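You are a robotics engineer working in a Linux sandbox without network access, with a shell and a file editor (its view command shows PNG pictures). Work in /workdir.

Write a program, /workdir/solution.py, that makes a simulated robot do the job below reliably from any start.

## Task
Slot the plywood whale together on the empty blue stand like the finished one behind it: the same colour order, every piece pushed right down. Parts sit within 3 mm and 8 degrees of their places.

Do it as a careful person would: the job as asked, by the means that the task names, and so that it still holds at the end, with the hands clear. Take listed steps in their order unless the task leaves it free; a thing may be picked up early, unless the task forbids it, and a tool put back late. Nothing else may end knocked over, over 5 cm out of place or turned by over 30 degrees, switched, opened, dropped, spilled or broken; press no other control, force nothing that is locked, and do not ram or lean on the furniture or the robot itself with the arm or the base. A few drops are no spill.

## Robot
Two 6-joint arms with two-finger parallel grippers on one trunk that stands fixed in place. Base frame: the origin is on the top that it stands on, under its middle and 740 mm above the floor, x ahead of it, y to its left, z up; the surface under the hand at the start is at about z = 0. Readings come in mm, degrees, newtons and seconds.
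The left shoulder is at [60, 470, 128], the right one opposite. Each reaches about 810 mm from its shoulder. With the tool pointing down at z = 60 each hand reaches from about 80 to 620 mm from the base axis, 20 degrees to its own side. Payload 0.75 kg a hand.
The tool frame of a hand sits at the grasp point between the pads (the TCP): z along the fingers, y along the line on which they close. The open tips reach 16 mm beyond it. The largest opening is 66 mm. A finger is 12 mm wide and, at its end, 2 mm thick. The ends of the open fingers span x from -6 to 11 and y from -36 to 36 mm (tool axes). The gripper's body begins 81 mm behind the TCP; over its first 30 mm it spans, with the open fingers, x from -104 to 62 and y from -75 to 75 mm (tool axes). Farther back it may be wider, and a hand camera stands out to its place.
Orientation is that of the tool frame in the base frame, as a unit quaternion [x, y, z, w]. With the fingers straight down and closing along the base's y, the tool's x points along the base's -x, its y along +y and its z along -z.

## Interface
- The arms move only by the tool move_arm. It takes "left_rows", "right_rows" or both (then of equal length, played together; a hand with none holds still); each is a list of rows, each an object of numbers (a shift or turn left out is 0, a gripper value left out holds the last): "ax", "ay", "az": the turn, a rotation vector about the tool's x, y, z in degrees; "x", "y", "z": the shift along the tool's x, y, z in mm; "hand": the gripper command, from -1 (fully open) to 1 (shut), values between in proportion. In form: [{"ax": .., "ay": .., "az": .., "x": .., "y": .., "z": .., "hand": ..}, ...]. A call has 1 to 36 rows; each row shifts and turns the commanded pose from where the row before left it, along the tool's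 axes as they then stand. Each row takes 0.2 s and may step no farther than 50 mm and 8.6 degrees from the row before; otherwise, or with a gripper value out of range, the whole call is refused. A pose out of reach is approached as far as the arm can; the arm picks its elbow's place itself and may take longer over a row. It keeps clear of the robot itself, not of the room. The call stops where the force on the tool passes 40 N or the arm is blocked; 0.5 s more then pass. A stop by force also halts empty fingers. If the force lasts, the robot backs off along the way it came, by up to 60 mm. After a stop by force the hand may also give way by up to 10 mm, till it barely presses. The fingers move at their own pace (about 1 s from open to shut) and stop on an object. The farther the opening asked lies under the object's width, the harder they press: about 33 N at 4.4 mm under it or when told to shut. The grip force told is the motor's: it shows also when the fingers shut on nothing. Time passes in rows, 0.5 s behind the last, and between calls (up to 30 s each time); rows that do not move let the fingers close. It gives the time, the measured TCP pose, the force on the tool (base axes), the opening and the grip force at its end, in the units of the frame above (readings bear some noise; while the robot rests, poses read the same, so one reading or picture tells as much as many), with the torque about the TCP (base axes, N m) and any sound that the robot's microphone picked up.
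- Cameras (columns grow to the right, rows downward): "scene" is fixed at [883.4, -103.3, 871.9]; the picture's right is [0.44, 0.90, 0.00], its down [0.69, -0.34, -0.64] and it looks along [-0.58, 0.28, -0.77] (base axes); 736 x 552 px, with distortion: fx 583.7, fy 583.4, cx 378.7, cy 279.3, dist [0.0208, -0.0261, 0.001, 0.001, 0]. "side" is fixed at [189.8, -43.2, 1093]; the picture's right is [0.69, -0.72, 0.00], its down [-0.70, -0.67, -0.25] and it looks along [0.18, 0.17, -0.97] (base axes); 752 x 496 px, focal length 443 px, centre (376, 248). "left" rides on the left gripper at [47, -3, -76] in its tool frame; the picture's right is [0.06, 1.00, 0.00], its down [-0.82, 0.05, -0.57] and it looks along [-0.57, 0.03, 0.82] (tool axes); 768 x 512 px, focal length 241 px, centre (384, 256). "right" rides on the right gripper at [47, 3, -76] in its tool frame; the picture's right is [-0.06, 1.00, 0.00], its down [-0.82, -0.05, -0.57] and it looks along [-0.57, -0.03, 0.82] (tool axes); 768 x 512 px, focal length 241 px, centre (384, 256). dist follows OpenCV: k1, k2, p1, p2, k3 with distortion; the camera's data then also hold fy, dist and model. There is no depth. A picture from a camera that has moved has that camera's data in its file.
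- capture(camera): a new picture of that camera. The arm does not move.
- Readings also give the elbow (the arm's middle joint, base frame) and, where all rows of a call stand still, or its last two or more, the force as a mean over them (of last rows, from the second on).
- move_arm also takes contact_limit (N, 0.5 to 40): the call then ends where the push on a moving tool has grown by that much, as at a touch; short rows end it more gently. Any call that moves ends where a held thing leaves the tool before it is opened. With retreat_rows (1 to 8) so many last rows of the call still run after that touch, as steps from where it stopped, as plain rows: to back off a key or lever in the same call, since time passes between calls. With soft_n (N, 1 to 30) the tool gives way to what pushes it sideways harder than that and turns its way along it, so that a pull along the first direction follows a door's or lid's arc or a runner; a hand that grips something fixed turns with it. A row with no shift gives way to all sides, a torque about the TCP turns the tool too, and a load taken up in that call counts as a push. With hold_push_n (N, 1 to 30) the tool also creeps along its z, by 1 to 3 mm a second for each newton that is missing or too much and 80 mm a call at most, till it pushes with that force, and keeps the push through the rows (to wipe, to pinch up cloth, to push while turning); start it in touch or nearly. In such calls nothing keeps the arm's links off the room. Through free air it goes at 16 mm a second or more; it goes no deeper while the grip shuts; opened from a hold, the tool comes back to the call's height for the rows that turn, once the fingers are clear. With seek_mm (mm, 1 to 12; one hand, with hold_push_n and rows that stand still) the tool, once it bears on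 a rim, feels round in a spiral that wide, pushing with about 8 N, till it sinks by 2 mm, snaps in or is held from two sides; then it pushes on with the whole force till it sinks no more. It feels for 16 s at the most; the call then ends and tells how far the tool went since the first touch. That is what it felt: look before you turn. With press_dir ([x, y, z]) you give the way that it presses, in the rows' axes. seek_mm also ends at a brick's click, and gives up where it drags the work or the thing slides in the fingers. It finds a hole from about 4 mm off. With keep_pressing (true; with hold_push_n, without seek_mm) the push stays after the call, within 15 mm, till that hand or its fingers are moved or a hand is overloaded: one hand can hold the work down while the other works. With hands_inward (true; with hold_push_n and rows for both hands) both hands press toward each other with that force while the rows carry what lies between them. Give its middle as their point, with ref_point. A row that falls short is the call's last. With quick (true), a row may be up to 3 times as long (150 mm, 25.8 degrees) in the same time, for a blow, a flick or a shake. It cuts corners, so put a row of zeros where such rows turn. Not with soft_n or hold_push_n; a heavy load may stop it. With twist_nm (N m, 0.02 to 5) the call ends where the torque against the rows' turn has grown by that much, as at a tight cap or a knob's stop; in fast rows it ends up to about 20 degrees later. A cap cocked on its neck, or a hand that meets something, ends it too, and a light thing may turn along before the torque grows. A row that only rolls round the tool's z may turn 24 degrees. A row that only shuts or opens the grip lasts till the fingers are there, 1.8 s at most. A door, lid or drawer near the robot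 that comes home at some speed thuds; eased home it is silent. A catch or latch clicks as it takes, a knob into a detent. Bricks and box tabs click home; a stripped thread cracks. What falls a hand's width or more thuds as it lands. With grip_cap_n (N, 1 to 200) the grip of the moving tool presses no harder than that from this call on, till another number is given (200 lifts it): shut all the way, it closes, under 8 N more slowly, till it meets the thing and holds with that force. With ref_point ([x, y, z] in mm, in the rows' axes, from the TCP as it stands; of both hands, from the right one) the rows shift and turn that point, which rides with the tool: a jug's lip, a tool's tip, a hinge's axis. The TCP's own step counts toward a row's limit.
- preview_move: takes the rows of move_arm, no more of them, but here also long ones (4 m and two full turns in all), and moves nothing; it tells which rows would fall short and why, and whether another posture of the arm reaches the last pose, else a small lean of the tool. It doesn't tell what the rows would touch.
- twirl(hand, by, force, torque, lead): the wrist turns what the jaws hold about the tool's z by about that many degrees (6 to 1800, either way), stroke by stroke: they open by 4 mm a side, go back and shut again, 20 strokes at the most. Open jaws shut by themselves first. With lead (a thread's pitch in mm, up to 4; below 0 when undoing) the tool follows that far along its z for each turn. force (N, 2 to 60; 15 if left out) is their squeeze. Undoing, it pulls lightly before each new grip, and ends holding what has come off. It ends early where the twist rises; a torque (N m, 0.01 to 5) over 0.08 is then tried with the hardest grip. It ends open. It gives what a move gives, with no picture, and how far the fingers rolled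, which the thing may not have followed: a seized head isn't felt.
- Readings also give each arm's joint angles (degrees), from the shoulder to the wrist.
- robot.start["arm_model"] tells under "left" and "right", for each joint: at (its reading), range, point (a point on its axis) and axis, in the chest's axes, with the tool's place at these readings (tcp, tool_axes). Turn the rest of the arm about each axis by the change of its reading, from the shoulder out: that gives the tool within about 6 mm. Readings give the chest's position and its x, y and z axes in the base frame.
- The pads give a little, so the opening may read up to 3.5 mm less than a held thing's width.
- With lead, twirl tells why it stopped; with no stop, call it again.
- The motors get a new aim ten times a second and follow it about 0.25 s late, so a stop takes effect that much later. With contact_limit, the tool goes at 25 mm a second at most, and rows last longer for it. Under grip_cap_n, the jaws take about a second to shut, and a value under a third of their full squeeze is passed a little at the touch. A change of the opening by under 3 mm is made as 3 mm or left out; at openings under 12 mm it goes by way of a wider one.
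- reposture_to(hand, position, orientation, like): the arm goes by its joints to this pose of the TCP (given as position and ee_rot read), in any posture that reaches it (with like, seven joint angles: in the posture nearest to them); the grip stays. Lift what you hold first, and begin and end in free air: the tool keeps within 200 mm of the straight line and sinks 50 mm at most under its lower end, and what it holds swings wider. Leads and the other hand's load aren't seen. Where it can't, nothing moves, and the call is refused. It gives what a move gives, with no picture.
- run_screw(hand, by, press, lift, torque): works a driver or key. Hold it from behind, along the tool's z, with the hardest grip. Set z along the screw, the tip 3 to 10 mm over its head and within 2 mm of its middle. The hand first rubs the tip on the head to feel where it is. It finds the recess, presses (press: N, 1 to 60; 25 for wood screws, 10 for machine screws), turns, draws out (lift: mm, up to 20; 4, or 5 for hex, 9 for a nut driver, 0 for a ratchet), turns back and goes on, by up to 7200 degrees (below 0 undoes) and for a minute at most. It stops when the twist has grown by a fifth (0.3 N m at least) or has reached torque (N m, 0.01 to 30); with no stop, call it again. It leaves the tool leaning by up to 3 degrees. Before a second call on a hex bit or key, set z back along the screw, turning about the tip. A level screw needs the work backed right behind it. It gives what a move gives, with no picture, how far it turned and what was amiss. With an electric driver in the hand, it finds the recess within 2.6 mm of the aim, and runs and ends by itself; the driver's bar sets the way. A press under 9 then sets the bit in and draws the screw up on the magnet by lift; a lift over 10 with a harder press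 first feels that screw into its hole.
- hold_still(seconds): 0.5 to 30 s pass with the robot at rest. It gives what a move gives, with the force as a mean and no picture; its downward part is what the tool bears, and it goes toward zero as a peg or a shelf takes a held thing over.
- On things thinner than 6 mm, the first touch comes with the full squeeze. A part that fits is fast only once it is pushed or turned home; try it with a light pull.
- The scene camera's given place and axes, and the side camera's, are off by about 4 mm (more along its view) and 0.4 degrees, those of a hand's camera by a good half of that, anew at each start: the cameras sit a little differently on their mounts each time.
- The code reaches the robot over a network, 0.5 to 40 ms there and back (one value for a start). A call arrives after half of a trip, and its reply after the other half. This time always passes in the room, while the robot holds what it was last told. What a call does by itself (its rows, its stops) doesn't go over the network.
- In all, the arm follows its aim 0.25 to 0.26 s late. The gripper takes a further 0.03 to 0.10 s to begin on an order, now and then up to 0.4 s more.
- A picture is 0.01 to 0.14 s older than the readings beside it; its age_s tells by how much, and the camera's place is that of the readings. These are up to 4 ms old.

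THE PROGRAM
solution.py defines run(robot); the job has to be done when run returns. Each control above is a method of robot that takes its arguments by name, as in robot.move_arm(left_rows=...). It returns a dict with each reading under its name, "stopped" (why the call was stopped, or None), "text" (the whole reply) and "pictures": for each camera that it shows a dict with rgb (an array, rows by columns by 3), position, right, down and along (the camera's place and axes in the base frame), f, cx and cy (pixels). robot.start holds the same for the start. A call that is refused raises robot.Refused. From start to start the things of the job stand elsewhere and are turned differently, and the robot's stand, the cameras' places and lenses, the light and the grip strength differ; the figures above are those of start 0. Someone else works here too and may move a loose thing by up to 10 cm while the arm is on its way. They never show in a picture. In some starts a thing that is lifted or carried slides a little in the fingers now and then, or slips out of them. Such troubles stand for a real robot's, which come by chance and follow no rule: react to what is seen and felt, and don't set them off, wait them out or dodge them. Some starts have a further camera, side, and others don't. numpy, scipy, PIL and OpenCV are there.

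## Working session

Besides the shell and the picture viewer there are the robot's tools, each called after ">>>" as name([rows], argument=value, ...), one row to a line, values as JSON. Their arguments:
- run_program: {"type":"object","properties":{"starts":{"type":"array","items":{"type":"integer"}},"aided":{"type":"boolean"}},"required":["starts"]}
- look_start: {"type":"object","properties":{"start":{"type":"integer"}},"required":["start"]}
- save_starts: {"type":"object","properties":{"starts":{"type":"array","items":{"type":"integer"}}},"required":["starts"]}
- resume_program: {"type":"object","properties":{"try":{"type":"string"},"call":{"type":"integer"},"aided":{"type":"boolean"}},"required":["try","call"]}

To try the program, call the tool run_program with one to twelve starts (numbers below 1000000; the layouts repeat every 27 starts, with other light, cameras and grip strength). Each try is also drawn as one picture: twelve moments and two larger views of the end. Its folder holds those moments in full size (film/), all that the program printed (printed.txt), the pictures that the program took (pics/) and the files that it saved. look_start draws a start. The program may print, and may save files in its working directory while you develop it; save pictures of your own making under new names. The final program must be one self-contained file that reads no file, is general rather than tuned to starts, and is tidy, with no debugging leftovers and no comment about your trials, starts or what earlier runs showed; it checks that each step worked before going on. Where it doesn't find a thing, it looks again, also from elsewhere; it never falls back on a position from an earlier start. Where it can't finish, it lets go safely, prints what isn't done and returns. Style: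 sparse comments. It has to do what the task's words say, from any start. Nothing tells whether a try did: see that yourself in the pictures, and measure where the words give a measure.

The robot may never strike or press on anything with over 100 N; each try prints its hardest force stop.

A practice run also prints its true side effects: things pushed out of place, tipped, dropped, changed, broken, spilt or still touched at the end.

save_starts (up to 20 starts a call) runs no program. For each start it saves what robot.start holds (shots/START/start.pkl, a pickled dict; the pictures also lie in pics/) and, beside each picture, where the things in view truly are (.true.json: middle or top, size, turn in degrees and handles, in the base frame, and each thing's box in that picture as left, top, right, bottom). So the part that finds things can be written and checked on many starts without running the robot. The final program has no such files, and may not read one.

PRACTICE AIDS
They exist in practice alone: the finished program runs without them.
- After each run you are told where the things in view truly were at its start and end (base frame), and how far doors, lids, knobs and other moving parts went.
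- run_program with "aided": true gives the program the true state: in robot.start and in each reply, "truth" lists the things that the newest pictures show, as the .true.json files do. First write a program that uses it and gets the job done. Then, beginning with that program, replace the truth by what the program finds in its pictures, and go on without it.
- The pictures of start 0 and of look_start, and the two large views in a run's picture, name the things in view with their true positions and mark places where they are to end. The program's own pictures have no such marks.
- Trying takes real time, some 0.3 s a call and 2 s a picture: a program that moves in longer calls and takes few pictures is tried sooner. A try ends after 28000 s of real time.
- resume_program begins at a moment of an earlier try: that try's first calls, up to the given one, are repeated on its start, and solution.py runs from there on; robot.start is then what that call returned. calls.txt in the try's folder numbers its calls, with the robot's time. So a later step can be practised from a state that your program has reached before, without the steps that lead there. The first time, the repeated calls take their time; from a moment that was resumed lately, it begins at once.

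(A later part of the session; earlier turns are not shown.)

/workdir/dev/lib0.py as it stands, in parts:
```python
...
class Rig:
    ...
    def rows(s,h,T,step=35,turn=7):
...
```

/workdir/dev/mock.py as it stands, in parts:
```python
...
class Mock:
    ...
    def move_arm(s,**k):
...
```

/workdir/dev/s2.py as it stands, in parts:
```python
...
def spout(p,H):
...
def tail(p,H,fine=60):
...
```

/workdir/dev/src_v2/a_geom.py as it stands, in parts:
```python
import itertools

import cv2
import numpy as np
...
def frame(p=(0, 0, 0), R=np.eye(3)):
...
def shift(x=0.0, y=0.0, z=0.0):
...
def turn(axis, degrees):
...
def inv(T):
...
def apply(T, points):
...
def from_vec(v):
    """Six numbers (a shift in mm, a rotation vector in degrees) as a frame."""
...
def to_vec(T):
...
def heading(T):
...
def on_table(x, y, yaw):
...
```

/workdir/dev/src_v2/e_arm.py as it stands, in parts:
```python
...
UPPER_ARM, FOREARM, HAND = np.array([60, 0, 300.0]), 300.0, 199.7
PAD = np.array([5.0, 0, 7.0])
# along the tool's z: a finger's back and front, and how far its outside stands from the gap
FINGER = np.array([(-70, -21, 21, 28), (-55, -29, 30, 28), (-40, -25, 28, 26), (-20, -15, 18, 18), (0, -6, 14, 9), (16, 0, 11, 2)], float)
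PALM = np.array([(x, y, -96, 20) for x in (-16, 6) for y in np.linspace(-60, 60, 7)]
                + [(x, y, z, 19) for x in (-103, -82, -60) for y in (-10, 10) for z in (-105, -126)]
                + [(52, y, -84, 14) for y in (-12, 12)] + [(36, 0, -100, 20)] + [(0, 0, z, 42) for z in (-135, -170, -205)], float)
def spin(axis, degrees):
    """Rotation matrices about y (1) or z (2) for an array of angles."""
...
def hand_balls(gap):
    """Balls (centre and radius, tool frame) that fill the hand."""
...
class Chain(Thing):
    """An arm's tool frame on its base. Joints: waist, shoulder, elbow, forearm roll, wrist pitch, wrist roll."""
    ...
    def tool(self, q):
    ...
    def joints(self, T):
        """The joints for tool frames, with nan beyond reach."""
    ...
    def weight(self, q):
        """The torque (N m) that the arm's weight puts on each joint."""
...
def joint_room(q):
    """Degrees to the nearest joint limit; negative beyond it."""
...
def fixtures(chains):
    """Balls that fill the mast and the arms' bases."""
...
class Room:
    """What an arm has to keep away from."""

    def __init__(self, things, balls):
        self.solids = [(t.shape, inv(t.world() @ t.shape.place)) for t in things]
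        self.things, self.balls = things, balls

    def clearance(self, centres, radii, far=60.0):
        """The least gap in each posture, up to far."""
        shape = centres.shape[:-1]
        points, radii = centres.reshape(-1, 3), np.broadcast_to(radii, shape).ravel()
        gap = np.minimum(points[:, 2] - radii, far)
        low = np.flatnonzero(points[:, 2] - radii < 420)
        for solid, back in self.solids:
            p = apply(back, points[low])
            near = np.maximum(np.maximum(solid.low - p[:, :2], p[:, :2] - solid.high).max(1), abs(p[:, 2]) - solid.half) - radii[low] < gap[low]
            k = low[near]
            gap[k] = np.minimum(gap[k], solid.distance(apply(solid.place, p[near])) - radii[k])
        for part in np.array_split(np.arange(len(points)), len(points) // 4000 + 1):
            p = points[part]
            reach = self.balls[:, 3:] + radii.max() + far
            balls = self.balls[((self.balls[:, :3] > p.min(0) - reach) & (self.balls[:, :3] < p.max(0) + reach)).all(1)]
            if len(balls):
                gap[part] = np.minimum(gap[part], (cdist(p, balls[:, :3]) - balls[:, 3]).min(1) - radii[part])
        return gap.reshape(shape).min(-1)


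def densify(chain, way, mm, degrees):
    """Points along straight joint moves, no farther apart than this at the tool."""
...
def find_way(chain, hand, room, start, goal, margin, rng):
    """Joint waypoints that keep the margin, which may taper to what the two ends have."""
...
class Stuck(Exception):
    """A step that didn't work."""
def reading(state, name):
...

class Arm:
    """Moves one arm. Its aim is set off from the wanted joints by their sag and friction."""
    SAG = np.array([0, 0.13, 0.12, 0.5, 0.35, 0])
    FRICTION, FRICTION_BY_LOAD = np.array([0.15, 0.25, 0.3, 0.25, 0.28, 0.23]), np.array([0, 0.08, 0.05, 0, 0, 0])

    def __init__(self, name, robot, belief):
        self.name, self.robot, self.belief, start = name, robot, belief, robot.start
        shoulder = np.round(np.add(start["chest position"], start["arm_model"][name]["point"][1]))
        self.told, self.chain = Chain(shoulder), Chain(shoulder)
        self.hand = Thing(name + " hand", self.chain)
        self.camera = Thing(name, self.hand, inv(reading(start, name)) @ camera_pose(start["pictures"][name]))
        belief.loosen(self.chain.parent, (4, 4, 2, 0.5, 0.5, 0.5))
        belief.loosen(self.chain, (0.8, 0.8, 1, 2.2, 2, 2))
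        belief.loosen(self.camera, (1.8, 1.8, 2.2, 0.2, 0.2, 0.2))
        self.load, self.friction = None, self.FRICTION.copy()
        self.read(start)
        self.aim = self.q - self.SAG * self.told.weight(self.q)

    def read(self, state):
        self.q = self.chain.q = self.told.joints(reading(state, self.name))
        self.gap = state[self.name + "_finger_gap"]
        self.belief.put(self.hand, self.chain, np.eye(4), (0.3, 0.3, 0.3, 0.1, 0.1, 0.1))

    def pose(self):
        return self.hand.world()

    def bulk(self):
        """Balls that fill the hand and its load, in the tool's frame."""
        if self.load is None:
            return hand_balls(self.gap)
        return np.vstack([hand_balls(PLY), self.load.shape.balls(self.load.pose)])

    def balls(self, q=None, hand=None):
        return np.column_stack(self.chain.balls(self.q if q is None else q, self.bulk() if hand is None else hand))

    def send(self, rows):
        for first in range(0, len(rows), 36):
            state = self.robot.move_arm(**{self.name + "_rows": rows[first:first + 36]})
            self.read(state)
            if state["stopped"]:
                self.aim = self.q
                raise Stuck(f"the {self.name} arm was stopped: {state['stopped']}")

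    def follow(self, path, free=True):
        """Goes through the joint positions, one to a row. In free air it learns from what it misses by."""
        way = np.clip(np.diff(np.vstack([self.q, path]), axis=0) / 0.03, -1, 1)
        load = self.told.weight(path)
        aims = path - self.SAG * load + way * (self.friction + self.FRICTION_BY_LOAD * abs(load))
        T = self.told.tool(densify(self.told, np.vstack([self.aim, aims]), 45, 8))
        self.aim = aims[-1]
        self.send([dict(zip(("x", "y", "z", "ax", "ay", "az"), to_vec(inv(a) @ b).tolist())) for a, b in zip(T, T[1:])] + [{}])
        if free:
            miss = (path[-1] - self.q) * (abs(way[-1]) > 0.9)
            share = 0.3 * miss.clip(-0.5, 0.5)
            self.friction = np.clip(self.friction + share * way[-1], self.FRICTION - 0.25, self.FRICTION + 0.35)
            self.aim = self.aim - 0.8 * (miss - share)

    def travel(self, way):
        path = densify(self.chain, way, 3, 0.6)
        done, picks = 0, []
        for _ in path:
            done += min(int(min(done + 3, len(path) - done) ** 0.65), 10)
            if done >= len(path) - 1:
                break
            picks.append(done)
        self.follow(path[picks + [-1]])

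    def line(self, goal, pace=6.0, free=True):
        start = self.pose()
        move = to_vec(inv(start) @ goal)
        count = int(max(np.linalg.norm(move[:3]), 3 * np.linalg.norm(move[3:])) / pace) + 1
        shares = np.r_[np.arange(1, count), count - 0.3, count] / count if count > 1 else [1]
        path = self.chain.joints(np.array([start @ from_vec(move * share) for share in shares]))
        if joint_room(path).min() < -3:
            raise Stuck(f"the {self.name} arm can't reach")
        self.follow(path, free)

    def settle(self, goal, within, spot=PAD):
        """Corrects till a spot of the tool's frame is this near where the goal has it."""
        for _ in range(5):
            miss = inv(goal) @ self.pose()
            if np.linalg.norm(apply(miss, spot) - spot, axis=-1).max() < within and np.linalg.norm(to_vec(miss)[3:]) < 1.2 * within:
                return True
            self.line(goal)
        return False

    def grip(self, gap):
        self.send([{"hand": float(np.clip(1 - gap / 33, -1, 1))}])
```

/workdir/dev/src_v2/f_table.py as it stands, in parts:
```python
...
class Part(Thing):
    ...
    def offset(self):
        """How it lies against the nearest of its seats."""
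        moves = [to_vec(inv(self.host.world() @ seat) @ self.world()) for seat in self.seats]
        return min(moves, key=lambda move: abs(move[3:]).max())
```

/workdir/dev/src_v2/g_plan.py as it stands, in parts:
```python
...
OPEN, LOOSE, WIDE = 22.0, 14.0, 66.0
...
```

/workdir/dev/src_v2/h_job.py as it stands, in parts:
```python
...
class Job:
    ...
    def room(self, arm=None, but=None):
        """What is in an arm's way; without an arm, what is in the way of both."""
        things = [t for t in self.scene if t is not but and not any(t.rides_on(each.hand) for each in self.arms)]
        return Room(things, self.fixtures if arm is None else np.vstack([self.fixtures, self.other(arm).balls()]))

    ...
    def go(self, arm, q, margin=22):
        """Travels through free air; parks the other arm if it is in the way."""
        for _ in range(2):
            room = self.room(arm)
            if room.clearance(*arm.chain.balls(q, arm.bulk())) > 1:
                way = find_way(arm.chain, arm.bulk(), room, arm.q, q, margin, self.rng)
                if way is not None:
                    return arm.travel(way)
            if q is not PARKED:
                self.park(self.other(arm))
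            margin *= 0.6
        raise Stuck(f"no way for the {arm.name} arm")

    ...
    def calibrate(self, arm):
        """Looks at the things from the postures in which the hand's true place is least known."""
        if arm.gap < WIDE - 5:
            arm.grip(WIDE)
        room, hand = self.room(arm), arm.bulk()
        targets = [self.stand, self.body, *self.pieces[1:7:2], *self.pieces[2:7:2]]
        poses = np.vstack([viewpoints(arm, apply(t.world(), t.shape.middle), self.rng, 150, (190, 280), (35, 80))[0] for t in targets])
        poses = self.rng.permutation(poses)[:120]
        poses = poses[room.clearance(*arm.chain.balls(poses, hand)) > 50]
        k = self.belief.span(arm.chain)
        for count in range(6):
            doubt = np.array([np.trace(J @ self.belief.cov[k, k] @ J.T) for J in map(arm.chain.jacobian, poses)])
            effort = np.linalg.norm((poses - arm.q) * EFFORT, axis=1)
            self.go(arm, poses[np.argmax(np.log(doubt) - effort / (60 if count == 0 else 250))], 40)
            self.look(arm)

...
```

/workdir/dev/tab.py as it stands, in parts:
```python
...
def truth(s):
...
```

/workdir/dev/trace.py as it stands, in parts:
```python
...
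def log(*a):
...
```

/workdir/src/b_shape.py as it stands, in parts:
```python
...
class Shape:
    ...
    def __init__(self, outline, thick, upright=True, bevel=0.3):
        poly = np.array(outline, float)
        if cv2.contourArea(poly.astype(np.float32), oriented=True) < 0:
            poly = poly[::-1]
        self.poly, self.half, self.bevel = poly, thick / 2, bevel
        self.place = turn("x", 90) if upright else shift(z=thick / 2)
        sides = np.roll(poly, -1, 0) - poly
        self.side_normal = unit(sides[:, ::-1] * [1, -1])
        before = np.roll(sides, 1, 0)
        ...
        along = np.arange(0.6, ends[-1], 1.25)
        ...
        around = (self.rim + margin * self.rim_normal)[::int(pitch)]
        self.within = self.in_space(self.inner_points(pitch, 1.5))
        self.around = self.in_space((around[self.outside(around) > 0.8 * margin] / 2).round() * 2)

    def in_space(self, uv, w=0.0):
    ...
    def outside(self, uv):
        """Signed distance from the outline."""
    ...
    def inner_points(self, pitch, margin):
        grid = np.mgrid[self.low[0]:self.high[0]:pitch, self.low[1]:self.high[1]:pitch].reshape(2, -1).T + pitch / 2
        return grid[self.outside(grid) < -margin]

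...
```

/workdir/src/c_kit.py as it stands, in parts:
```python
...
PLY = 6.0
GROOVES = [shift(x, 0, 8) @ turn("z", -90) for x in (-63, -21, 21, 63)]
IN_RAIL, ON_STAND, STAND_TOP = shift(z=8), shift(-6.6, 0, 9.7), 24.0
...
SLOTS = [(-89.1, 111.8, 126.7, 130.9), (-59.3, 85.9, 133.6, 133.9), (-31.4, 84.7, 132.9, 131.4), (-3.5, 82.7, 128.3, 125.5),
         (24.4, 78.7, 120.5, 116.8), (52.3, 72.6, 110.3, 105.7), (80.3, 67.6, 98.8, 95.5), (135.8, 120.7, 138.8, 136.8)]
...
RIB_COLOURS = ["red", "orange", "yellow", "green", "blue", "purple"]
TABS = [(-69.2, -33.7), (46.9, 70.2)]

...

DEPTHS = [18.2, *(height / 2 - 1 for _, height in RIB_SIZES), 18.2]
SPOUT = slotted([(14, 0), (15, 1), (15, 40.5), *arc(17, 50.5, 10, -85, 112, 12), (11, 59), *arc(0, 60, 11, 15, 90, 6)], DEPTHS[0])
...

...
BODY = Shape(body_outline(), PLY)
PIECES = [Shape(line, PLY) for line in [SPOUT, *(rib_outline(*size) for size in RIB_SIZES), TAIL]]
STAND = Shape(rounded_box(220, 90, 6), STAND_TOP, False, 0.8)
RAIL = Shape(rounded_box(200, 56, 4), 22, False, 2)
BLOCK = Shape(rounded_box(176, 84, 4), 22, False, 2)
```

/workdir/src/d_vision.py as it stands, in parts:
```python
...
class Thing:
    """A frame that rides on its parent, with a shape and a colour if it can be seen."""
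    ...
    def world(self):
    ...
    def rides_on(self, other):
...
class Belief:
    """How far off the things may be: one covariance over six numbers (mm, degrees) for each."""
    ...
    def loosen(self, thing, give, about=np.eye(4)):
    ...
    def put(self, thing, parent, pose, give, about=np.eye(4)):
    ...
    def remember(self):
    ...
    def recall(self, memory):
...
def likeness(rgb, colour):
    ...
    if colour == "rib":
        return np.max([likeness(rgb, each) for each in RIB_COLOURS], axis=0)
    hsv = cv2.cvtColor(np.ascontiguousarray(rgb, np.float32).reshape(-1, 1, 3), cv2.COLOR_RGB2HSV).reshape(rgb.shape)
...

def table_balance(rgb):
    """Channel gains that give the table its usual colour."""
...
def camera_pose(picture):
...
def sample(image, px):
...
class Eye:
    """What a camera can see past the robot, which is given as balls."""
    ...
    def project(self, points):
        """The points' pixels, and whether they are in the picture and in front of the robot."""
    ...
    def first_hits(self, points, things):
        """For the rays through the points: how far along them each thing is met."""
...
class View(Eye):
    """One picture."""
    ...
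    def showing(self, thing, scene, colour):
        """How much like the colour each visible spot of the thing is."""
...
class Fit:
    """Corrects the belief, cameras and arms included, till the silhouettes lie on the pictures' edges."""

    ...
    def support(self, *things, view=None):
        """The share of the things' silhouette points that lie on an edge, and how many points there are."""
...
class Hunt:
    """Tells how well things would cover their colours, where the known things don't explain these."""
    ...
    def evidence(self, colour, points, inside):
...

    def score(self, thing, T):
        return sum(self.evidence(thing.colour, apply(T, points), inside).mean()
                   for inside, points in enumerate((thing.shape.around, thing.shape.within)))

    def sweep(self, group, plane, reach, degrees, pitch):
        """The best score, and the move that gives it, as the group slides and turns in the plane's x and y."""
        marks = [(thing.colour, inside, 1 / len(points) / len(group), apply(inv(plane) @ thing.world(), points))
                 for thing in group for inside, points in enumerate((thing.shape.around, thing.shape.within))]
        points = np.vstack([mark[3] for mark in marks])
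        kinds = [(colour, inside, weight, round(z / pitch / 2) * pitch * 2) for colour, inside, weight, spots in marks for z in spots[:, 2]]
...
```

View /workdir/dev/a.png

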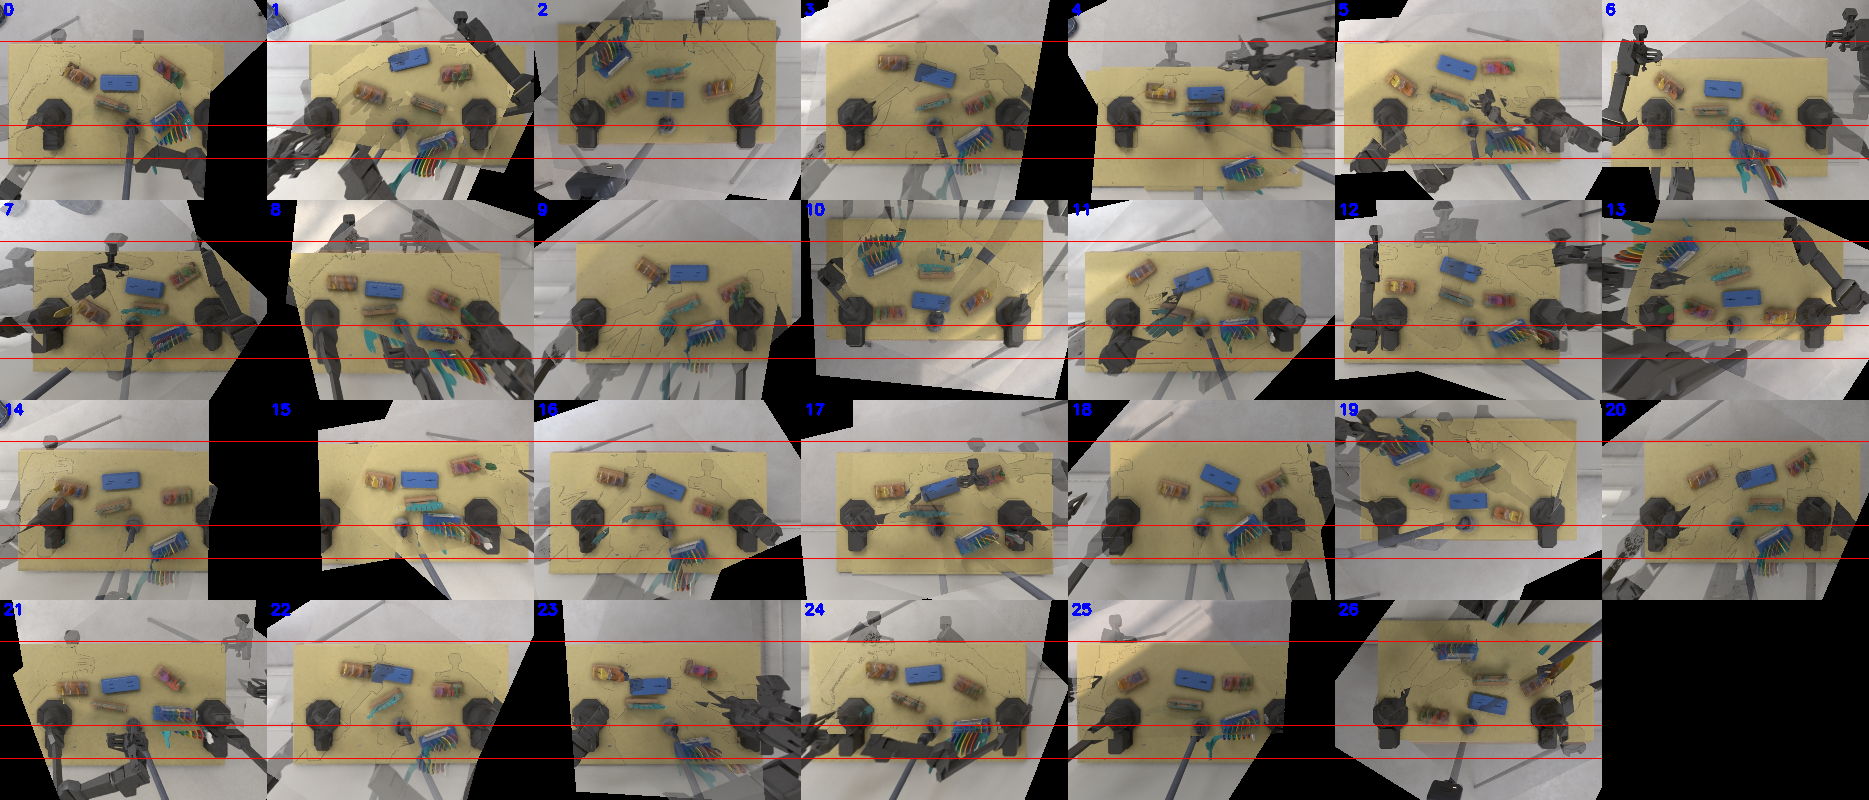

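```bash
cd /workdir; python3 - <<'E'
def sub(f,*pairs):
    s=open(f).read()
    for a,b in zip(pairs[::2],pairs[1::2]):
        assert a in s,(f,a); s=s.replace(a,b)
    open(f,'w').write(s)
sub('src/a_geom.py',"import itertools\n","import itertools\nfrom collections import namedtuple\n")
sub('src/b_shape.py',"""        self.within = self.in_space(self.inner_points(pitch, 1.5))
""","""        self.within = np.vstack([self.in_space(self.inner_points(pitch, 1.5), w) for w in ([0] if upright else [-self.half, self.half])])
""","""        grid = np.mgrid[self.low[0]:self.high[0]:pitch, self.low[1]:self.high[1]:pitch].reshape(2, -1).T + pitch / 2
""","""        nx, ny = (self.high - self.low) // pitch / 2
        grid = np.mgrid[-nx:nx + 0.5, -ny:ny + 0.5].reshape(2, -1).T * pitch + (self.low + self.high) / 2
""")
sub('src/c_kit.py',"""RIB_SIZES = [(58, 106), (57.6, 104.5), (55.6, 99.3), (52.7, 91.2), (48.6, 81), (43.9, 70)]
RIB_COLOURS = ["red", "orange", "yellow", "green", "blue", "purple"]
""","""RIB_SIZES = {"red": (58, 106), "orange": (57.6, 104.5), "yellow": (55.6, 99.3), "green": (52.7, 91.2), "blue": (48.6, 81), "purple": (43.9, 70)}
""","for _, height in RIB_SIZES)","for _, height in RIB_SIZES.values())","for size in RIB_SIZES)","for size in RIB_SIZES.values())",
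"""ON_BODY = [shift(slot[0], 0, slot[1] - depth) @ turn("z", 90) for slot, depth in zip(SLOTS, DEPTHS)]\n""","",
"DEPTHS = [","""def in_slot(slot, depth):
    return shift(slot[0], 0, slot[1] - depth) @ turn("z", 90)


DEPTHS = [""")
sub('src/d_vision.py',"for each in RIB_COLOURS]","for each in RIB_SIZES]",
"""        marks = [(thing.colour, inside, 1 / len(points) / len(group), apply(inv(plane) @ thing.world(), points))
                 for thing in group for inside, points in enumerate((thing.shape.around, thing.shape.within))]
""","""        size = sum(thing.shape.radius for thing in group)
        marks = [(thing.colour, inside, thing.shape.radius / size / len(points), apply(inv(plane) @ thing.world(), points))
                 for thing in group for inside, points in enumerate((thing.shape.around, thing.shape.within)) if inside or thing.colour != "rib"]
""","""    def score(self, thing, T):
        return sum(self.evidence(thing.colour, apply(T, points), inside).mean()
                   for inside, points in enumerate((thing.shape.around, thing.shape.within)))

""","")
s=open('src/e_arm.py').read()
s=s.replace('''    def __init__(self, things, balls):
        self.solids = [(t.shape, inv(t.world() @ t.shape.place)) for t in things]
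        self.things, self.balls = things, balls
''','''    def __init__(self, things, balls, floor, walls):
        self.solids = [(t.shape, inv(t.world() @ t.shape.place)) for t in things]
        self.balls, self.floor, self.walls = balls, floor, walls
''').replace("""        gap = np.minimum(points[:, 2] - radii, far)
""","""        gap = np.minimum(np.min([points[:, 2] - self.floor, points[:, 0] - self.walls[0], self.walls[1] - points[:, 0]], axis=0) - radii, far)
""")
s=s[:s.index('class Arm:')]+'''class Arm:
    """Moves one arm. Its aim is set off from the wanted joints by their sag and friction."""
    SAG = np.array([0, 0.13, 0.12, 0.5, 0.35, 0])
    FRICTION, FRICTION_BY_LOAD = np.array([0.12, 0.22, 0.25, 0.18, 0.17, 0.2]), np.array([0, 0.075, 0.05, 0, 0, 0])

    def __init__(self, name, robot, belief):
        self.name, self.robot, self.belief, start = name, robot, belief, robot.start
        shoulder = np.round(np.add(start["chest position"], start["arm_model"][name]["point"][1]))
        self.told, self.chain = Chain(shoulder), Chain(shoulder)
        self.hand = Thing(name + " hand", self.chain)
        self.camera = Thing(name, self.hand, inv(reading(start, name)) @ camera_pose(start["pictures"][name]))
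        belief.loosen(self.chain.parent, (4, 4, 2, 0.5, 0.5, 0.5))
        belief.loosen(self.chain, (0.8, 0.8, 1, 2.2, 2, 2))
        belief.loosen(self.camera, (1.8, 1.8, 2.2, 0.2, 0.2, 0.2))
        self.load, self.friction = None, self.FRICTION.copy()
        self.doubt = np.tile(np.diag([0.0, 0.01]), (6, 1, 1))
        self.read(start)
        self.guess_aim()

    def read(self, state):
        self.q = self.chain.q = self.told.joints(reading(state, self.name))
        self.gap = state[self.name + "_finger_gap"]
        self.belief.put(self.hand, self.chain, np.eye(4), (0.3, 0.3, 0.3, 0.1, 0.1, 0.1))

    def guess_aim(self):
        self.aim = self.q - self.SAG * self.told.weight(self.q)
        self.doubt[:, 0, 0] += 0.2

    def pose(self):
        return self.hand.world()

    def bulk(self):
        """Balls that fill the hand and its load, in the tool's frame."""
        if self.load is None:
            return hand_balls(self.gap)
        return np.vstack([hand_balls(self.gap), self.load.shape.balls(self.load.pose)])

    def balls(self, q=None, hand=None):
        return np.column_stack(self.chain.balls(self.q if q is None else q, self.bulk() if hand is None else hand))

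    def send(self, rows):
        for first in range(0, len(rows), 36):
            state = self.robot.move_arm(**{self.name + "_rows": rows[first:first + 36]})
            self.read(state)
            if state["stopped"]:
                self.guess_aim()
                raise Stuck(f"the {self.name} arm was stopped: {state['stopped']}")
        if self.load is not None and self.gap < EMPTY:
            raise Stuck(f"the {self.load.name} slipped out of the {self.name} hand")

    def follow(self, path, free=True):
        """Goes through the joint positions, one to a row, then eases off so that the joints don't creep."""
        start = self.q
        way = np.clip(np.diff(np.vstack([start, path]), axis=0) * len(path) / 0.08, -1, 1)
        load = self.told.weight(path)
        rests = path - self.SAG * load
        aims = rests + way * (self.friction + self.FRICTION_BY_LOAD * abs(load))
        T = self.told.tool(densify(self.told, np.vstack([self.aim, aims, aims[-1], aims[-1], rests[-1]]), 45, 8))
        self.aim = rests[-1]
        self.send([dict(zip(("x", "y", "z", "ax", "ay", "az"), to_vec(inv(a) @ b).tolist())) for a, b in zip(T, T[1:])])
        self.doubt += np.diag([1, 0.04]) * (0.002 + (0.003 * np.linalg.norm(path[-1] - start)) ** 2)
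        if free:
            self.learn(path[-1] - self.q, way[-1])

    def learn(self, miss, way):
        """Shares what each joint missed by between a wrong aim and its friction."""
        slopes = np.c_[np.ones(6), way] * (abs(way) > 0.9)[:, None]
        shared = (self.doubt @ slopes[..., None])[..., 0]
        gain = shared / ((slopes * shared).sum(1, keepdims=True) + 0.15 ** 2)
        self.doubt -= gain[:, :, None] * shared[:, None]
        miss = miss.clip(-1, 1)
        self.aim = self.aim - gain[:, 0] * miss
        self.friction = np.clip(self.friction + gain[:, 1] * miss, self.FRICTION - 0.2, self.FRICTION + 0.35)

    def travel(self, way):
        path = densify(self.chain, way, 3, 0.6)
        done, picks = 0, []
        for _ in path:
            done += min(int(min(done + 3, len(path) - done) ** 0.65), 10)
            if done >= len(path) - 1:
                break
            picks.append(done)
        self.follow(path[picks + [-1]])

    def line(self, goal, pace=6.0, free=True):
        start = self.pose()
        move = to_vec(inv(start) @ goal)
        count = int(max(np.linalg.norm(move[:3]), 3 * np.linalg.norm(move[3:])) / pace) + 1
        shares = np.r_[np.arange(1, count), count - 0.35, count] / count
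        path = self.chain.joints(np.array([start @ from_vec(move * share) for share in shares]))
        if joint_room(path).min() < -3:
            raise Stuck(f"the {self.name} arm can't reach")
        self.follow(path, free)

    def settle(self, goal, spots, within, tries=4):
        """Corrects till these spots of the tool's frame are near where the goal has them; height counts less."""
        for _ in range(tries):
            miss = (apply(self.pose(), spots) - apply(goal, spots)) * [1, 1, 0.4]
            if np.linalg.norm(miss, axis=-1).max() < within:
                return
            self.line(goal)

    def grip(self, gap):
        self.send([{"hand": float(np.clip(1 - gap / 33, -1, 1))}])

    def open_to(self, gap):
        if abs(self.gap - gap) > 3:
            self.grip(gap)
'''
s=s.replace("PAD = np.array([5.0, 0, 7.0])\n","PAD = np.array([5.0, 0, 7.0])\nWIDE, EMPTY = 66.0, 2.0\n")
open('src/e_arm.py','w').write(s)
E
rm src/f_table.py src/g_plan.py src/h_job.py
cat > src/f_plan.py <<'E'


# ---------------------------------------------------------------- grasps and postures

Grasp = namedtuple("Grasp", "price frame width")
BACK_OFF = shift(z=-36)


def opening(width):
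    return min(width + 16, WIDE)


def pinch(spot, tilt):
    """The tool's frame on a plate's faces: pads at the spot, leaning by tilt, the camera on the side of x."""
    return shift(spot[0], 0, spot[1]) @ turn("y", 180 + tilt) @ turn("z", 180) @ shift(*-PAD)


def piece_grasps(shape):
    """Pinches near the top of a piece."""
    spots, grasps = shape.inner_points(1.0, 3), []
    for tilt, off_middle in itertools.product(range(-30, 91, 10), (1, 0)):
        s, c = np.sin(np.radians(tilt)), np.cos(np.radians(tilt))
        pad = spots[:, None] + np.array([(8, -4.5), (8, 4.5), (0, -6), (0, 6), (-11, 0)]) @ [[-s, -c], [c, -s]]
        depth, side = shape.outside(pad), pad[:, :4, 0] * np.sign(tilt + 1)
        cost = ((depth[:, :4] + 1).clip(0).sum(1) + 0.3 * abs(depth[:, 4] - 2) + 0.1 * abs(spots[:, 0]) - 0.12 * spots[:, 1]
                + 3 * off_middle * (8 - side.min(1)).clip(0))
        spot = spots[cost.argmin()]
        price = ((tilt - 35) / 30) ** 2 + abs(spot[0]) / 15
        grasps += [Grasp(price, turn("z", flip) @ pinch(spot, tilt), PLY) for flip in (0, 180)]
    return grasps


def body_grasps():
    """Pinches on the teeth between the body's slots."""
    grasps = []
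    for (x, *_, near), (beyond, _, far, _) in zip(SLOTS[:6], SLOTS[1:7]):
        spot = (x + beyond) / 2, (near + far) / 2 - 12
        for tilt, flip in itertools.product(range(-60, 61, 10), (0, 180)):
            price = ((tilt - 10) / 25) ** 2 + ((spot[0] - 5) / 35) ** 2
            grasps.append(Grasp(price, shift(spot[0]) @ turn("z", flip) @ pinch((0, spot[1]), tilt), PLY))
    return grasps


def edge_grasps(x, z, width):
    """Grasps by the fingertips across a plate that lies flat."""
    return [Grasp(6 + abs(tilt) / 10, shift(x, 0, z) @ turn("x", side + tilt) @ turn("z", roll) @ shift(-5.5, 0, -13.8 - abs(tilt) / 12), width)
            for side in (90, -90) for roll in (90, -90) for tilt in (0, -15, 15)]


def strain(arm, poses, gap, room, least):
    """A cost for going through the poses with fingers this wide; inf where it can't."""
    q = arm.chain.joints(np.array(poses))
    slack = joint_room(q).min()
    if slack < least:
        return np.inf
    clear = room.clearance(*arm.chain.balls(q, hand_balls(gap)), far=8).min()
    return np.inf if clear < least else (max(0, 16 - slack) / 8) ** 2 + ((8 - clear) / 4) ** 2


def hands_apart(held, wanted):
    """The least gap between the two hands of a handover."""
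    a, b = hand_balls(opening(held.width)), hand_balls(opening(wanted.width))
    return (cdist(apply(held.frame, a[:, :3]), apply(wanted.frame, b[:, :3])) - a[:, 3:] - b[:, 3]).min()


def meeting_place(giver, held, taker, wanted, room, rng):
    """A pose of the part in the air at which both arms can hold it; None if there is none."""
    count = 3000
    T = np.tile(np.eye(4), (count, 1, 1))
    lean = rng.normal(0, (0, 25, 18), (count, 3)) + rng.uniform(-180, 180, (count, 1)) * [1, 0, 0]
    lean[:, 1:] *= 1 if held.width == PLY else 3
    T[:, :3, :3] = Rotation.from_euler("ZYX", lean, degrees=True).as_matrix()
    T[:, :3, 3] = rng.uniform((130, -90, 250), (400, 90, 380), (count, 3)) - T[:, :3, :3] @ held.frame[:3, 3]
    q = [arm.chain.joints(T @ grasp.frame @ move) for arm, grasp in ((giver, held), (taker, wanted)) for move in (np.eye(4), BACK_OFF)]
    slack = np.min([joint_room(each) for each in q], axis=0)
    cost = -np.minimum(slack, 25) + 0.15 * np.linalg.norm(lean[:, 1:], axis=1) + 0.03 * (abs(q[0][:, 3:]) + abs(q[2][:, 3:])).sum(1)
    for k in [k for k in np.argsort(cost) if slack[k] > 4][:25]:
        one, other = giver.balls(q[0][k], PALM), taker.balls(q[2][k], PALM)
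        links = len(one) - len(PALM)
        gaps = cdist(one[:, :3], other[:, :3]) - one[:, 3:] - other[:, 3]
        if min(gaps[:links].min(), gaps[:, :links].min()) > 25 and min(room.clearance(b[:, :3], b[:, 3]) for b in (one, other)) > 45:
            return T[k]
    return None


def viewpoints(arm, points, rng, count, distances, heights):
    """Joints and camera frames from which the arm's camera has one of the points in front of its fingers."""
    around = np.c_[rng.uniform(-180, 180, count), 90 + rng.uniform(*heights, count), 180 + rng.normal(0, 25, count)]
    T = np.tile(np.eye(4), (count, 1, 1))
    T[:, :3, :3] = Rotation.from_euler("ZYZ", around, degrees=True).as_matrix()
    T[:, :3, 3] = rng.choice(np.atleast_2d(points), count) - T[:, :3, 2] * rng.uniform(*distances, (count, 1))
    T[:, :3, :3] = T[:, :3, :3] @ spin(1, rng.uniform(4, 34, count))
    T = T @ shift(*-arm.camera.pose[:3, 3])
    q = arm.chain.joints(T)
    good = joint_room(q) > 3
    return q[good], T[good] @ arm.camera.pose
E
cat > src/g_cell.py <<'E'


# ---------------------------------------------------------------- moving and looking

PARKED = np.array([5, -35, 115, 0, 80, 0.0])
EFFORT = np.array([1, 1, 1, 0.5, 0.5, 0.35])
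TALLEST, WALLS = 185.0, (-200.0, 600.0)
# how far a thing may lie from where it is believed to be (mm and degrees, along and about its axes)
ON_TABLE = np.array([1, 1, 0, 0, 0, 0.4])
IN_GROOVE = np.array([1.0, 0.3, 0.2, 1.0, 0.7, 0.6])
IN_HAND = np.array([1.5, 0.2, 1.5, 0.6, 3.0, 0.6])
BY_EDGES = np.array([2, 0.5, 1.5, 2, 6, 3])
IN_SLOT = np.array([0.3, 0.3, 2.0, 0.8, 0.8, 1.0])
IN_STAND = np.array([0.3, 0.2, 0.2, 1.0, 0.15, 0.2])
FALLEN = np.array([4, 3, 4, 8, 4, 8])


class Cell:
    """The arms, the cameras, and the things whose places are known."""

    def __init__(self, robot):
        self.robot, self.belief, self.rng = robot, Belief(), np.random.default_rng(0)
        self.arms = [Arm(name, robot, self.belief) for name in ("left", "right")]
        self.fixtures = fixtures([arm.told for arm in self.arms])
        self.balance = {name: table_balance(picture["rgb"]) for name, picture in robot.start["pictures"].items()}
        self.fixed = [Thing(name, pose=camera_pose(robot.start["pictures"][name])) for name in ("scene", "side") if name in self.balance]
        for camera in self.fixed:
            self.belief.loosen(camera, (4, 4, 7, 0.4, 0.4, 0.4))
        self.scene, self.floor, self.walls = [], TALLEST - 30, WALLS

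    def other(self, arm):
        return self.arms[arm is self.arms[0]]

    def holder(self, thing):
        return next((arm for arm in self.arms if thing.rides_on(arm.hand)), None)

    def group(self, *roots):
        return [t for t in self.scene if any(t.rides_on(root) for root in roots)]

    def roots(self):
        return [t for t in self.scene if t.parent is None]

    def room(self, arm=None, but=None, balls=()):
        """What is in an arm's way; without an arm, what is in the way of both."""
        things = [t for t in self.scene if t is not but and self.holder(t) is None]
        balls = [self.fixtures, *balls] + ([] if arm is None else [self.other(arm).balls()])
        return Room(things, np.vstack(balls), self.floor, self.walls)

    def go(self, arm, q, margin=22):
        """Travels through free air; parks the other arm if it is in the way."""
        if joint_room(q) < -3:
            raise Stuck(f"the {arm.name} arm can't reach")
        for _ in range(2):
            room = self.room(arm)
            if room.clearance(*arm.chain.balls(q, arm.bulk())) > 1:
                way = find_way(arm.chain, arm.bulk(), room, arm.q, q, margin, self.rng)
                if way is not None:
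                    return arm.travel(way)
            if q is not PARKED:
                self.park(self.other(arm))
            margin *= 0.6
        raise Stuck(f"no way for the {arm.name} arm")

    def park(self, arm):
        if abs(arm.q - PARKED).max() > 5:
            self.go(arm, PARKED)

    def capture(self, camera):
        picture = self.robot.capture(camera=camera.name)["pictures"][camera.name]
        balls = np.vstack([self.fixtures] + [arm.balls(hand=hand_balls(arm.gap)) for arm in self.arms])
        return View(picture, camera, balls, self.balance[camera.name])

    def match(self, views, subjects):
        coarse = [view for view in views if subjects and self.belief.spread(view.camera)[3:].max() > 0.8]
        return Fit(self.belief, views, self.group(*subjects), self.scene, coarse)

    def slack(self, thing):
        """The plane in which a thing may have been shifted, how far, and how loosely it then lies."""
        arm = self.holder(thing)
        if arm is None:
            return on_table(*thing.world()[:2, 3], 0), ((125, 125), 45, 4), FALLEN if thing.shape.upright else 4 * ON_TABLE, np.eye(4)
        pad = inv(thing.pose) @ shift(*PAD)
        plane = thing.world() @ shift(pad[0, 3], 0, pad[2, 3]) @ turn("x", 90)
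        return plane, ((18, 18), 60, 1.5), IN_HAND if arm.gap < 2 * PLY else BY_EDGES, pad

    def look(self, cameras, *subjects):
        """Corrects the belief by new pictures. What doesn't lie on its edges is sought nearby; what is gone is forgotten."""
        views = [self.capture(camera) for camera in cameras]
        before = self.belief.remember()
        fit = self.match(views, subjects)
        for subject in subjects:
            group = self.group(subject)
            share, count = fit.support(*group)
            if count < 25 or share > 0.72:
                continue
            after, rest = self.belief.remember(), [s for s in subjects if s is not subject and s in self.scene]
            self.belief.recall(before)
            self.match(views, rest)
            plane, sweep, give, about = self.slack(subject)
            score, move = Hunt(views, [t for t in self.scene if t not in group]).sweep(group, plane, *sweep)
            pose = subject.pose @ inv(subject.world()) @ move @ subject.world()
            self.belief.recall(before)
            self.belief.put(subject, subject.parent, pose, give, about)
            moved, anew = self.belief.remember(), self.match(views, rest + [subject])
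            if score > 0.2 and anew.support(*group)[0] > max(share + 0.15, 0.55) and anew.support(*group)[1] > 25:
                before, fit = moved, anew
            else:
                self.belief.recall(after)
                if share < 0.3 and self.holder(subject) is None and self.gone(views, group):
                    self.forget(subject)
                    self.belief.recall(before)
                    fit = self.match(views, rest)
        return views, fit

    def gone(self, views, things):
        """Whether the pictures show the places of the things, and not their colours."""
        like = np.concatenate([view.showing(thing, self.scene, thing.colour) for view in views for thing in things])
        return len(like) > 12 and like.mean() < 0.2

    def forget(self, thing):
        self.scene = [t for t in self.scene if not t.rides_on(thing)]
        self.floor = TALLEST - 30 if thing.parent is None else self.floor

    def blind_eye(self, arm, pose, balls=()):
        """What the arm's camera would see at this pose, past its open fingers and other balls."""
        hand = hand_balls(WIDE)
        hand[:, :3] = apply(pose @ inv(arm.camera.pose), hand[:, :3])
        return Eye(self.robot.start["pictures"][arm.name], Thing("eye", pose=pose), np.vstack([hand, *balls]))

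    def free_viewpoints(self, arm, points, distances):
        q, cameras = viewpoints(arm, points, self.rng, 1500, distances, (30, 85))
        free = np.flatnonzero(self.room(arm).clearance(*arm.chain.balls(q[:250], hand_balls(WIDE))) > 45)[:80]
        return q[free], cameras[free]
E
cat > src/h_survey.py <<'E'


# ---------------------------------------------------------------- finding the things

class Part(Thing):
    """A part of the whale. It has seats on its host; gates are the heights over them at which it meshes."""

    def __init__(self, name, shape, colour, host, pinches, across):
        super().__init__(name, shape=shape, colour=colour)
        self.host, self.pinches, self.seats, self.gates = host, pinches, [], []
        self.grasps = pinches + [grasp for place in across for grasp in edge_grasps(*place)]

    def assign(self, slot, depth):
        self.seats = [in_slot(slot, depth) @ turn("z", flip) for flip in (0, 180)]
        self.gates = [max(slot[2:]) - slot[1] + depth, depth]

    def offset(self):
        """How it lies against the nearest of its seats."""
        moves = [to_vec(inv(self.host.world() @ seat) @ self.world()) for seat in self.seats]
        return min(moves, key=lambda move: abs(move[3:]).max())


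class Table(Cell):
    """Finds the kit and reads the finished model."""
    SPOTS = np.mgrid[-250:551:80, -480:481:80, 40:41].reshape(3, -1).T

    def __init__(self, robot):
        super().__init__(robot)
        self.stand, self.model = Thing("stand", shape=STAND, colour="blue"), Thing("model", shape=STAND, colour="blue")
        self.rail = Thing("rail", shape=RAIL, colour="wood")
        self.blocks = [Thing("block", shape=BLOCK, colour="wood") for _ in range(2)]
        self.body = Part("body", BODY, "teal", self.stand, body_grasps(), [((a + b) / 2, 26, b - a) for a, b in TABS])
        self.body.parent, self.body.pose, self.body.gates = self.rail, IN_RAIL, [STAND_TOP - ON_STAND[2, 3]]
        self.spout = Part("spout", PIECES[0], "white", self.body, piece_grasps(PIECES[0]), [(0, 24, 30)])
        self.tail = Part("tail", PIECES[-1], "teal", self.body, piece_grasps(PIECES[-1]), [(0, 20, 34)])
        self.ribs = [Part(colour + " rib", shape, colour, self.body, piece_grasps(shape), [(0, 0.36 * height, width)])
                     for shape, (colour, (width, height)) in zip(PIECES[1:], RIB_SIZES.items())]
        self.spout.assign(SLOTS[0], DEPTHS[0])
        self.tail.assign(SLOTS[-1], DEPTHS[-1])
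        self.parts = [self.body, *self.ribs, self.spout, self.tail]
        back = Thing("model's body", self.model, ON_STAND, BODY, "teal")
        self.model_parts = [back] + [Thing("model's piece", back, in_slot(slot, depth), shape, colour) for slot, depth, shape, colour
                                     in zip(SLOTS, DEPTHS, PIECES, ["white"] + ["rib"] * 6 + ["teal"])]
        self.colour_votes = np.zeros((6, 6))

    def holders(self):
        return [self.stand, self.rail, *self.blocks, self.model]

    def riders(self, root):
        return [t for t in self.parts + self.model_parts if t.rides_on(root) and t is not root and not self.is_loose(t)]

    def is_loose(self, thing):
        return thing in self.parts[1:] and thing.parent is not self.body

    def accept(self, view, group, parent, pose, give):
        """Takes the first of the group to be at this pose if the picture's edges bear that out."""
        before, thing = self.belief.remember(), group[0]
        state = dict(vars(thing))
        self.belief.put(thing, parent, pose, give)
        self.scene += group
        share, count = Fit(self.belief, [view], group, self.scene).support(*group)
        if share > 0.6 and count > 12:
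            return True
        self.belief.recall(before)
        vars(thing).update(state)
        self.scene = self.scene[:-len(group)]
        return False

    def find_holder(self, view, root):
        group = [root] + self.riders(root)
        root.pose = shift(150, 0)
        score, move = Hunt([view], self.scene).sweep(group, root.pose, (470, 600), 180 if len(group) > 1 else 90, 7)
        if score > (0.7 if group == [self.stand] else 0.3) and self.accept(view, group, None, move @ root.pose, 7 * ON_TABLE):
            if root is self.model:
                self.walls = WALLS if root.pose[0, 3] > 200 else (WALLS[0], np.inf)
            if group == [self.stand]:
                self.body.seats = []

    def free_grooves(self):
        grooves = [(block, groove) for block in self.blocks if block in self.scene for groove in GROOVES]
        return [(block, groove) for block, groove in grooves
                if not any(t.parent is block and abs(t.pose[0, 3] - groove[0, 3]) < 20 for t in self.scene)]

    def find_part(self, view, part):
        """Seeks a part where it can stand, and then lying anywhere."""
        places = [(self.rail, IN_RAIL @ turn("z", flip)) for flip in (0, 180)] if part is self.body else self.free_grooves()
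        places = [(parent, pose, IN_GROOVE * [3, 3, 1, 1, 1, 2]) for parent, pose in places + [(part.host, seat) for seat in part.seats[:1]]]
        hunt, options = Hunt([view], self.scene), []
        for parent, pose, give in places:
            if parent in self.scene:
                ghost = Thing("ghost", parent, pose, part.shape, part.colour)
                options.append((hunt.sweep([ghost], ghost.world(), (6, 6), 0, 3)[0], parent, pose, give))
        if self.floor == 0:
            for side in (90, -90) if part is self.body else (90,):
                ghost = Thing("ghost", None, shift(150, 0, PLY / 2) @ turn("x", side) @ shift(*-part.shape.middle), part.shape, part.colour)
                score, move = hunt.sweep([ghost], shift(150, 0), (470, 600), 180, 5)
                options.append((score - 0.25, None, move @ ghost.pose, FALLEN))
        for score, parent, pose, give in sorted(options, key=lambda option: -option[0])[:2]:
            if score > 0.15 and self.accept(view, [part], parent, pose, give):
                return

    def read_colours(self, view):
        ribs = self.model_parts[2:8]
        for votes, rib in zip(self.colour_votes, ribs):
            like = np.array([view.showing(rib, self.scene, colour) for colour in RIB_SIZES])
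            votes += like.sum(1) / (like.shape[1] + 4)
        slots, colours = linear_sum_assignment(-self.colour_votes)
        rivals = self.colour_votes.copy()
        rivals[slots, colours] = 0
        if (self.colour_votes[slots, colours] - rivals.max(1)).min() > 0.2:
            for slot, colour in zip(slots, colours):
                self.ribs[colour].assign(SLOTS[slot + 1], DEPTHS[colour + 1])
                ribs[slot].colour = self.ribs[colour].colour

    def read_slots(self, view):
        """The stand's longer slot takes the tab under the head."""
        spots = [[(x + dx, dy, STAND_TOP) for dx in (-2, 0, 2) for dy in (-1, 0, 1)] for x in (-70, 70, -52, 52, -88, 88)]
        points = apply(self.stand.world(), spots)
        px, clear = view.project(points)
        if clear.all() and np.isinf(view.first_hits(points.reshape(-1, 3), [t for t in self.scene if t is not self.stand])).all():
            light = sample(view.rgb, px).mean((1, 2))
            one, other, *middles = light[:4] / light[[4, 5, 4, 5]]
            if max(*middles, min(one, other)) < 0.7 and max(one, other) > 0.85:
                self.body.seats = [turn("z", 0 if one < other else 180) @ ON_STAND]

    def identify(self, view):
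        for root in self.holders():
            if root not in self.scene and (root is not self.rail or self.body.parent is root):
                self.find_holder(view, root)
        if all(root in self.scene for root in self.holders() if root is not self.rail or self.body.parent is root):
            self.floor = 0.0
        for part in self.parts * 2:
            if part not in self.scene and (part is not self.body or self.floor == 0):
                self.find_part(view, part)
        if self.model in self.scene and not self.ribs[0].seats:
            self.read_colours(view)
        if self.stand in self.scene and not self.body.seats:
            self.read_slots(view)

    def questions(self):
        """Spots at which there is still something to find out."""
        if self.floor > 0:
            return self.SPOTS
        spots = []
        if any(part not in self.scene for part in self.parts):
            spots += [apply(block.world() @ groove, (0, 0, 50)) for block, groove in self.free_grooves()]
            spots += list(self.SPOTS[(abs(self.SPOTS[:, :2] - self.lost_at).max(1) < 250)]) if self.lost_at is not None else []
        if not self.ribs[0].seats:
            spots += [apply(self.model.world(), (0, 0, 100))]
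        if not self.body.seats:
            spots += [apply(self.stand.world(), (x, 0, STAND_TOP)) for x in (-88, 88)]
        return np.array(spots)

    def survey(self, lost_at=None):
        """Looks, from one place after another, till all is found and read."""
        self.lost_at, cameras, earlier = lost_at, list(self.fixed), []
        for _ in range(14):
            if not cameras:
                cameras = [self.next_view(self.questions(), earlier)]
            camera = cameras.pop(0)
            view = self.look([camera], *self.roots())[0][0]
            self.identify(view)
            if not len(self.questions()):
                return
            view.camera, view.maps = Thing("earlier", pose=camera.world()), {}
            earlier.append(view)
        missing = [t.name for t in self.holders() + self.parts if t not in self.scene]
        raise Stuck("can't find the " + ", ".join(missing) if missing else "can't read the model's colours or the stand's slots")

    def next_view(self, spots, earlier):
        """Brings a free hand to where it sees the spots that were seen least."""
        def near(eye):
            return eye.project(spots)[1] * np.minimum(350 / np.linalg.norm(spots - eye.camera.pose[:3, 3], axis=1), 1) ** 2

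        need, options = np.prod([1 - 0.8 * near(view) for view in earlier], axis=0), []
        for arm in self.arms:
            eye = self.blind_eye(arm, np.eye(4))
            for q, eye.camera.pose in zip(*self.free_viewpoints(arm, spots, (230, 450))):
                fresh = min([np.linalg.norm(view.camera.pose[:3, 3] - eye.camera.pose[:3, 3]) for view in earlier] + [250]) / 250
                options.append((fresh * (need @ near(eye)) / need.sum() / (1 + np.linalg.norm((q - arm.q) * EFFORT) / 300), arm, q))
        options = [option for option in options if option[1].load is None]
        if not options:
            raise Stuck("no place to look from")
        _, arm, q = max(options, key=lambda option: option[0])
        arm.open_to(WIDE)
        self.go(arm, q, 40)
        return arm.camera

    def calibrate(self, arm):
        """Looks at the things from the postures in which the hand's true place is least known."""
        def doubt(q):
            arm.chain.q = q
            spread = self.belief.spread(arm.hand, self.stand)
            arm.chain.q = arm.q
            return np.log(spread ** 2 @ [1, 1, 1, 4, 4, 4]) - np.linalg.norm((q - arm.q) * EFFORT) / 200

        block = min(self.blocks, key=lambda b: np.linalg.norm(b.pose[:3, 3] - arm.chain.parent.pose[:3, 3]))
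        arm.open_to(WIDE)
        for target in (self.stand, block, self.body, block, self.stand):
            postures = self.free_viewpoints(arm, apply(target.world(), target.shape.middle), (210, 300))[0]
            if len(postures):
                self.go(arm, max(postures, key=doubt), 40)
                self.look([arm.camera], *self.roots())
                if len(self.questions()):
                    self.survey()
E
cat > dev/v4.py <<'E'
exec(open('dev/base.py').read())
class R:
    def capture(s,camera): return {'pictures':s.start['pictures']}
for n in map(int,sys.argv[1:]):
    r=R(); r.start=pickle.load(open(f'shots/{n}/start.pkl','rb')); TR=tab.truth(n); J=Table(r); t=time.time(); J.lost_at=None; out=[]
    for cam in J.fixed[:1 if os.environ.get('ONE') else 2]+[a.camera for a in J.arms]:
        had=list(J.scene); v=J.look([cam],*J.roots())[0][0]; J.identify(v)
        out.append(cam.name[:2]+':'+''.join(x.name[0].upper() if x in J.holders() else x.name[0] for x in J.scene if x not in had and "'" not in x.name)+('+c' if J.ribs[0].seats else '')+('+s' if J.body.seats else ''))
        if not len(J.questions()): break
    errs=[]
    for x in J.scene:
        if "'" in x.name: continue
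        c=[(np.linalg.norm(apply(x.world(),x.shape.middle)-t_['centre']),t_['yaw']) for k,t_ in TR.items() if x.name.split()[0] in k and (x.name!='blue rib' or 'rib' in k)]
        if c and x is not J.model and min(c)[0]>22: errs.append('%s %.0f'%(x.name,min(c)[0]))
        if c and x is J.stand and J.body.seats and abs((heading(x.world()@J.body.seats[0])-min(c)[1]+180)%360-180)>5: errs.append('DIRECTION')
        if c and x is J.body and abs((heading(x.world())-min(c)[1]+180)%360-180)>5: errs.append('BODYDIR')
    if J.ribs[0].seats and (np.diff([x.seats[0][0,3] for x in J.ribs])<0).any(): errs.append('ORDER')
    print(n,' '.join(out),'MISSING',[x.name for x in J.holders()+J.parts if x not in J.scene],errs,'%.0fs'%(time.time()-t),flush=True)
E
sed -i 's/\[a-h\]_/[a-i]_/' dev/base.py; export OMP_NUM_THREADS=1; (ONE=1 timeout 500 python3 dev/v4.py $(seq 0 19) > /tmp/a.txt 2>&1 & ONE=1 timeout 500 python3 dev/v4.py $(seq 20 39) > /tmp/b.txt 2>&1; wait); cat /tmp/a.txt /tmp/b.txt
```

```text
Traceback (most recent call last):
  File "/workdir/dev/v4.py", line 7, in <module>
    had=list(J.scene); v=J.look([cam],*J.roots())[0][0]; J.identify(v)
                                                         ~~~~~~~~~~^^^
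  File "<string>", line 1288, in identify
  File "<string>", line 1253, in find_part
  File "<string>", line 1213, in accept
  File "<string>", line 280, in put
  File "<string>", line 275, in loosen
ValueError: operands could not be broadcast together with shapes (0,0) (6,6) (0,0) 
Traceback (most recent call last):
  File "/workdir/dev/v4.py", line 7, in <module>
    had=list(J.scene); v=J.look([cam],*J.roots())[0][0]; J.identify(v)
                                                         ~~~~~~~~~~^^^
  File "<string>", line 1283, in identify
  File "<string>", line 1227, in find_holder
  File "<string>", line 1213, in accept
  File "<string>", line 280, in put
  File "<string>", line 275, in loosen
ValueError: operands could not be broadcast together with shapes (0,0) (6,6) (0,0) 
```

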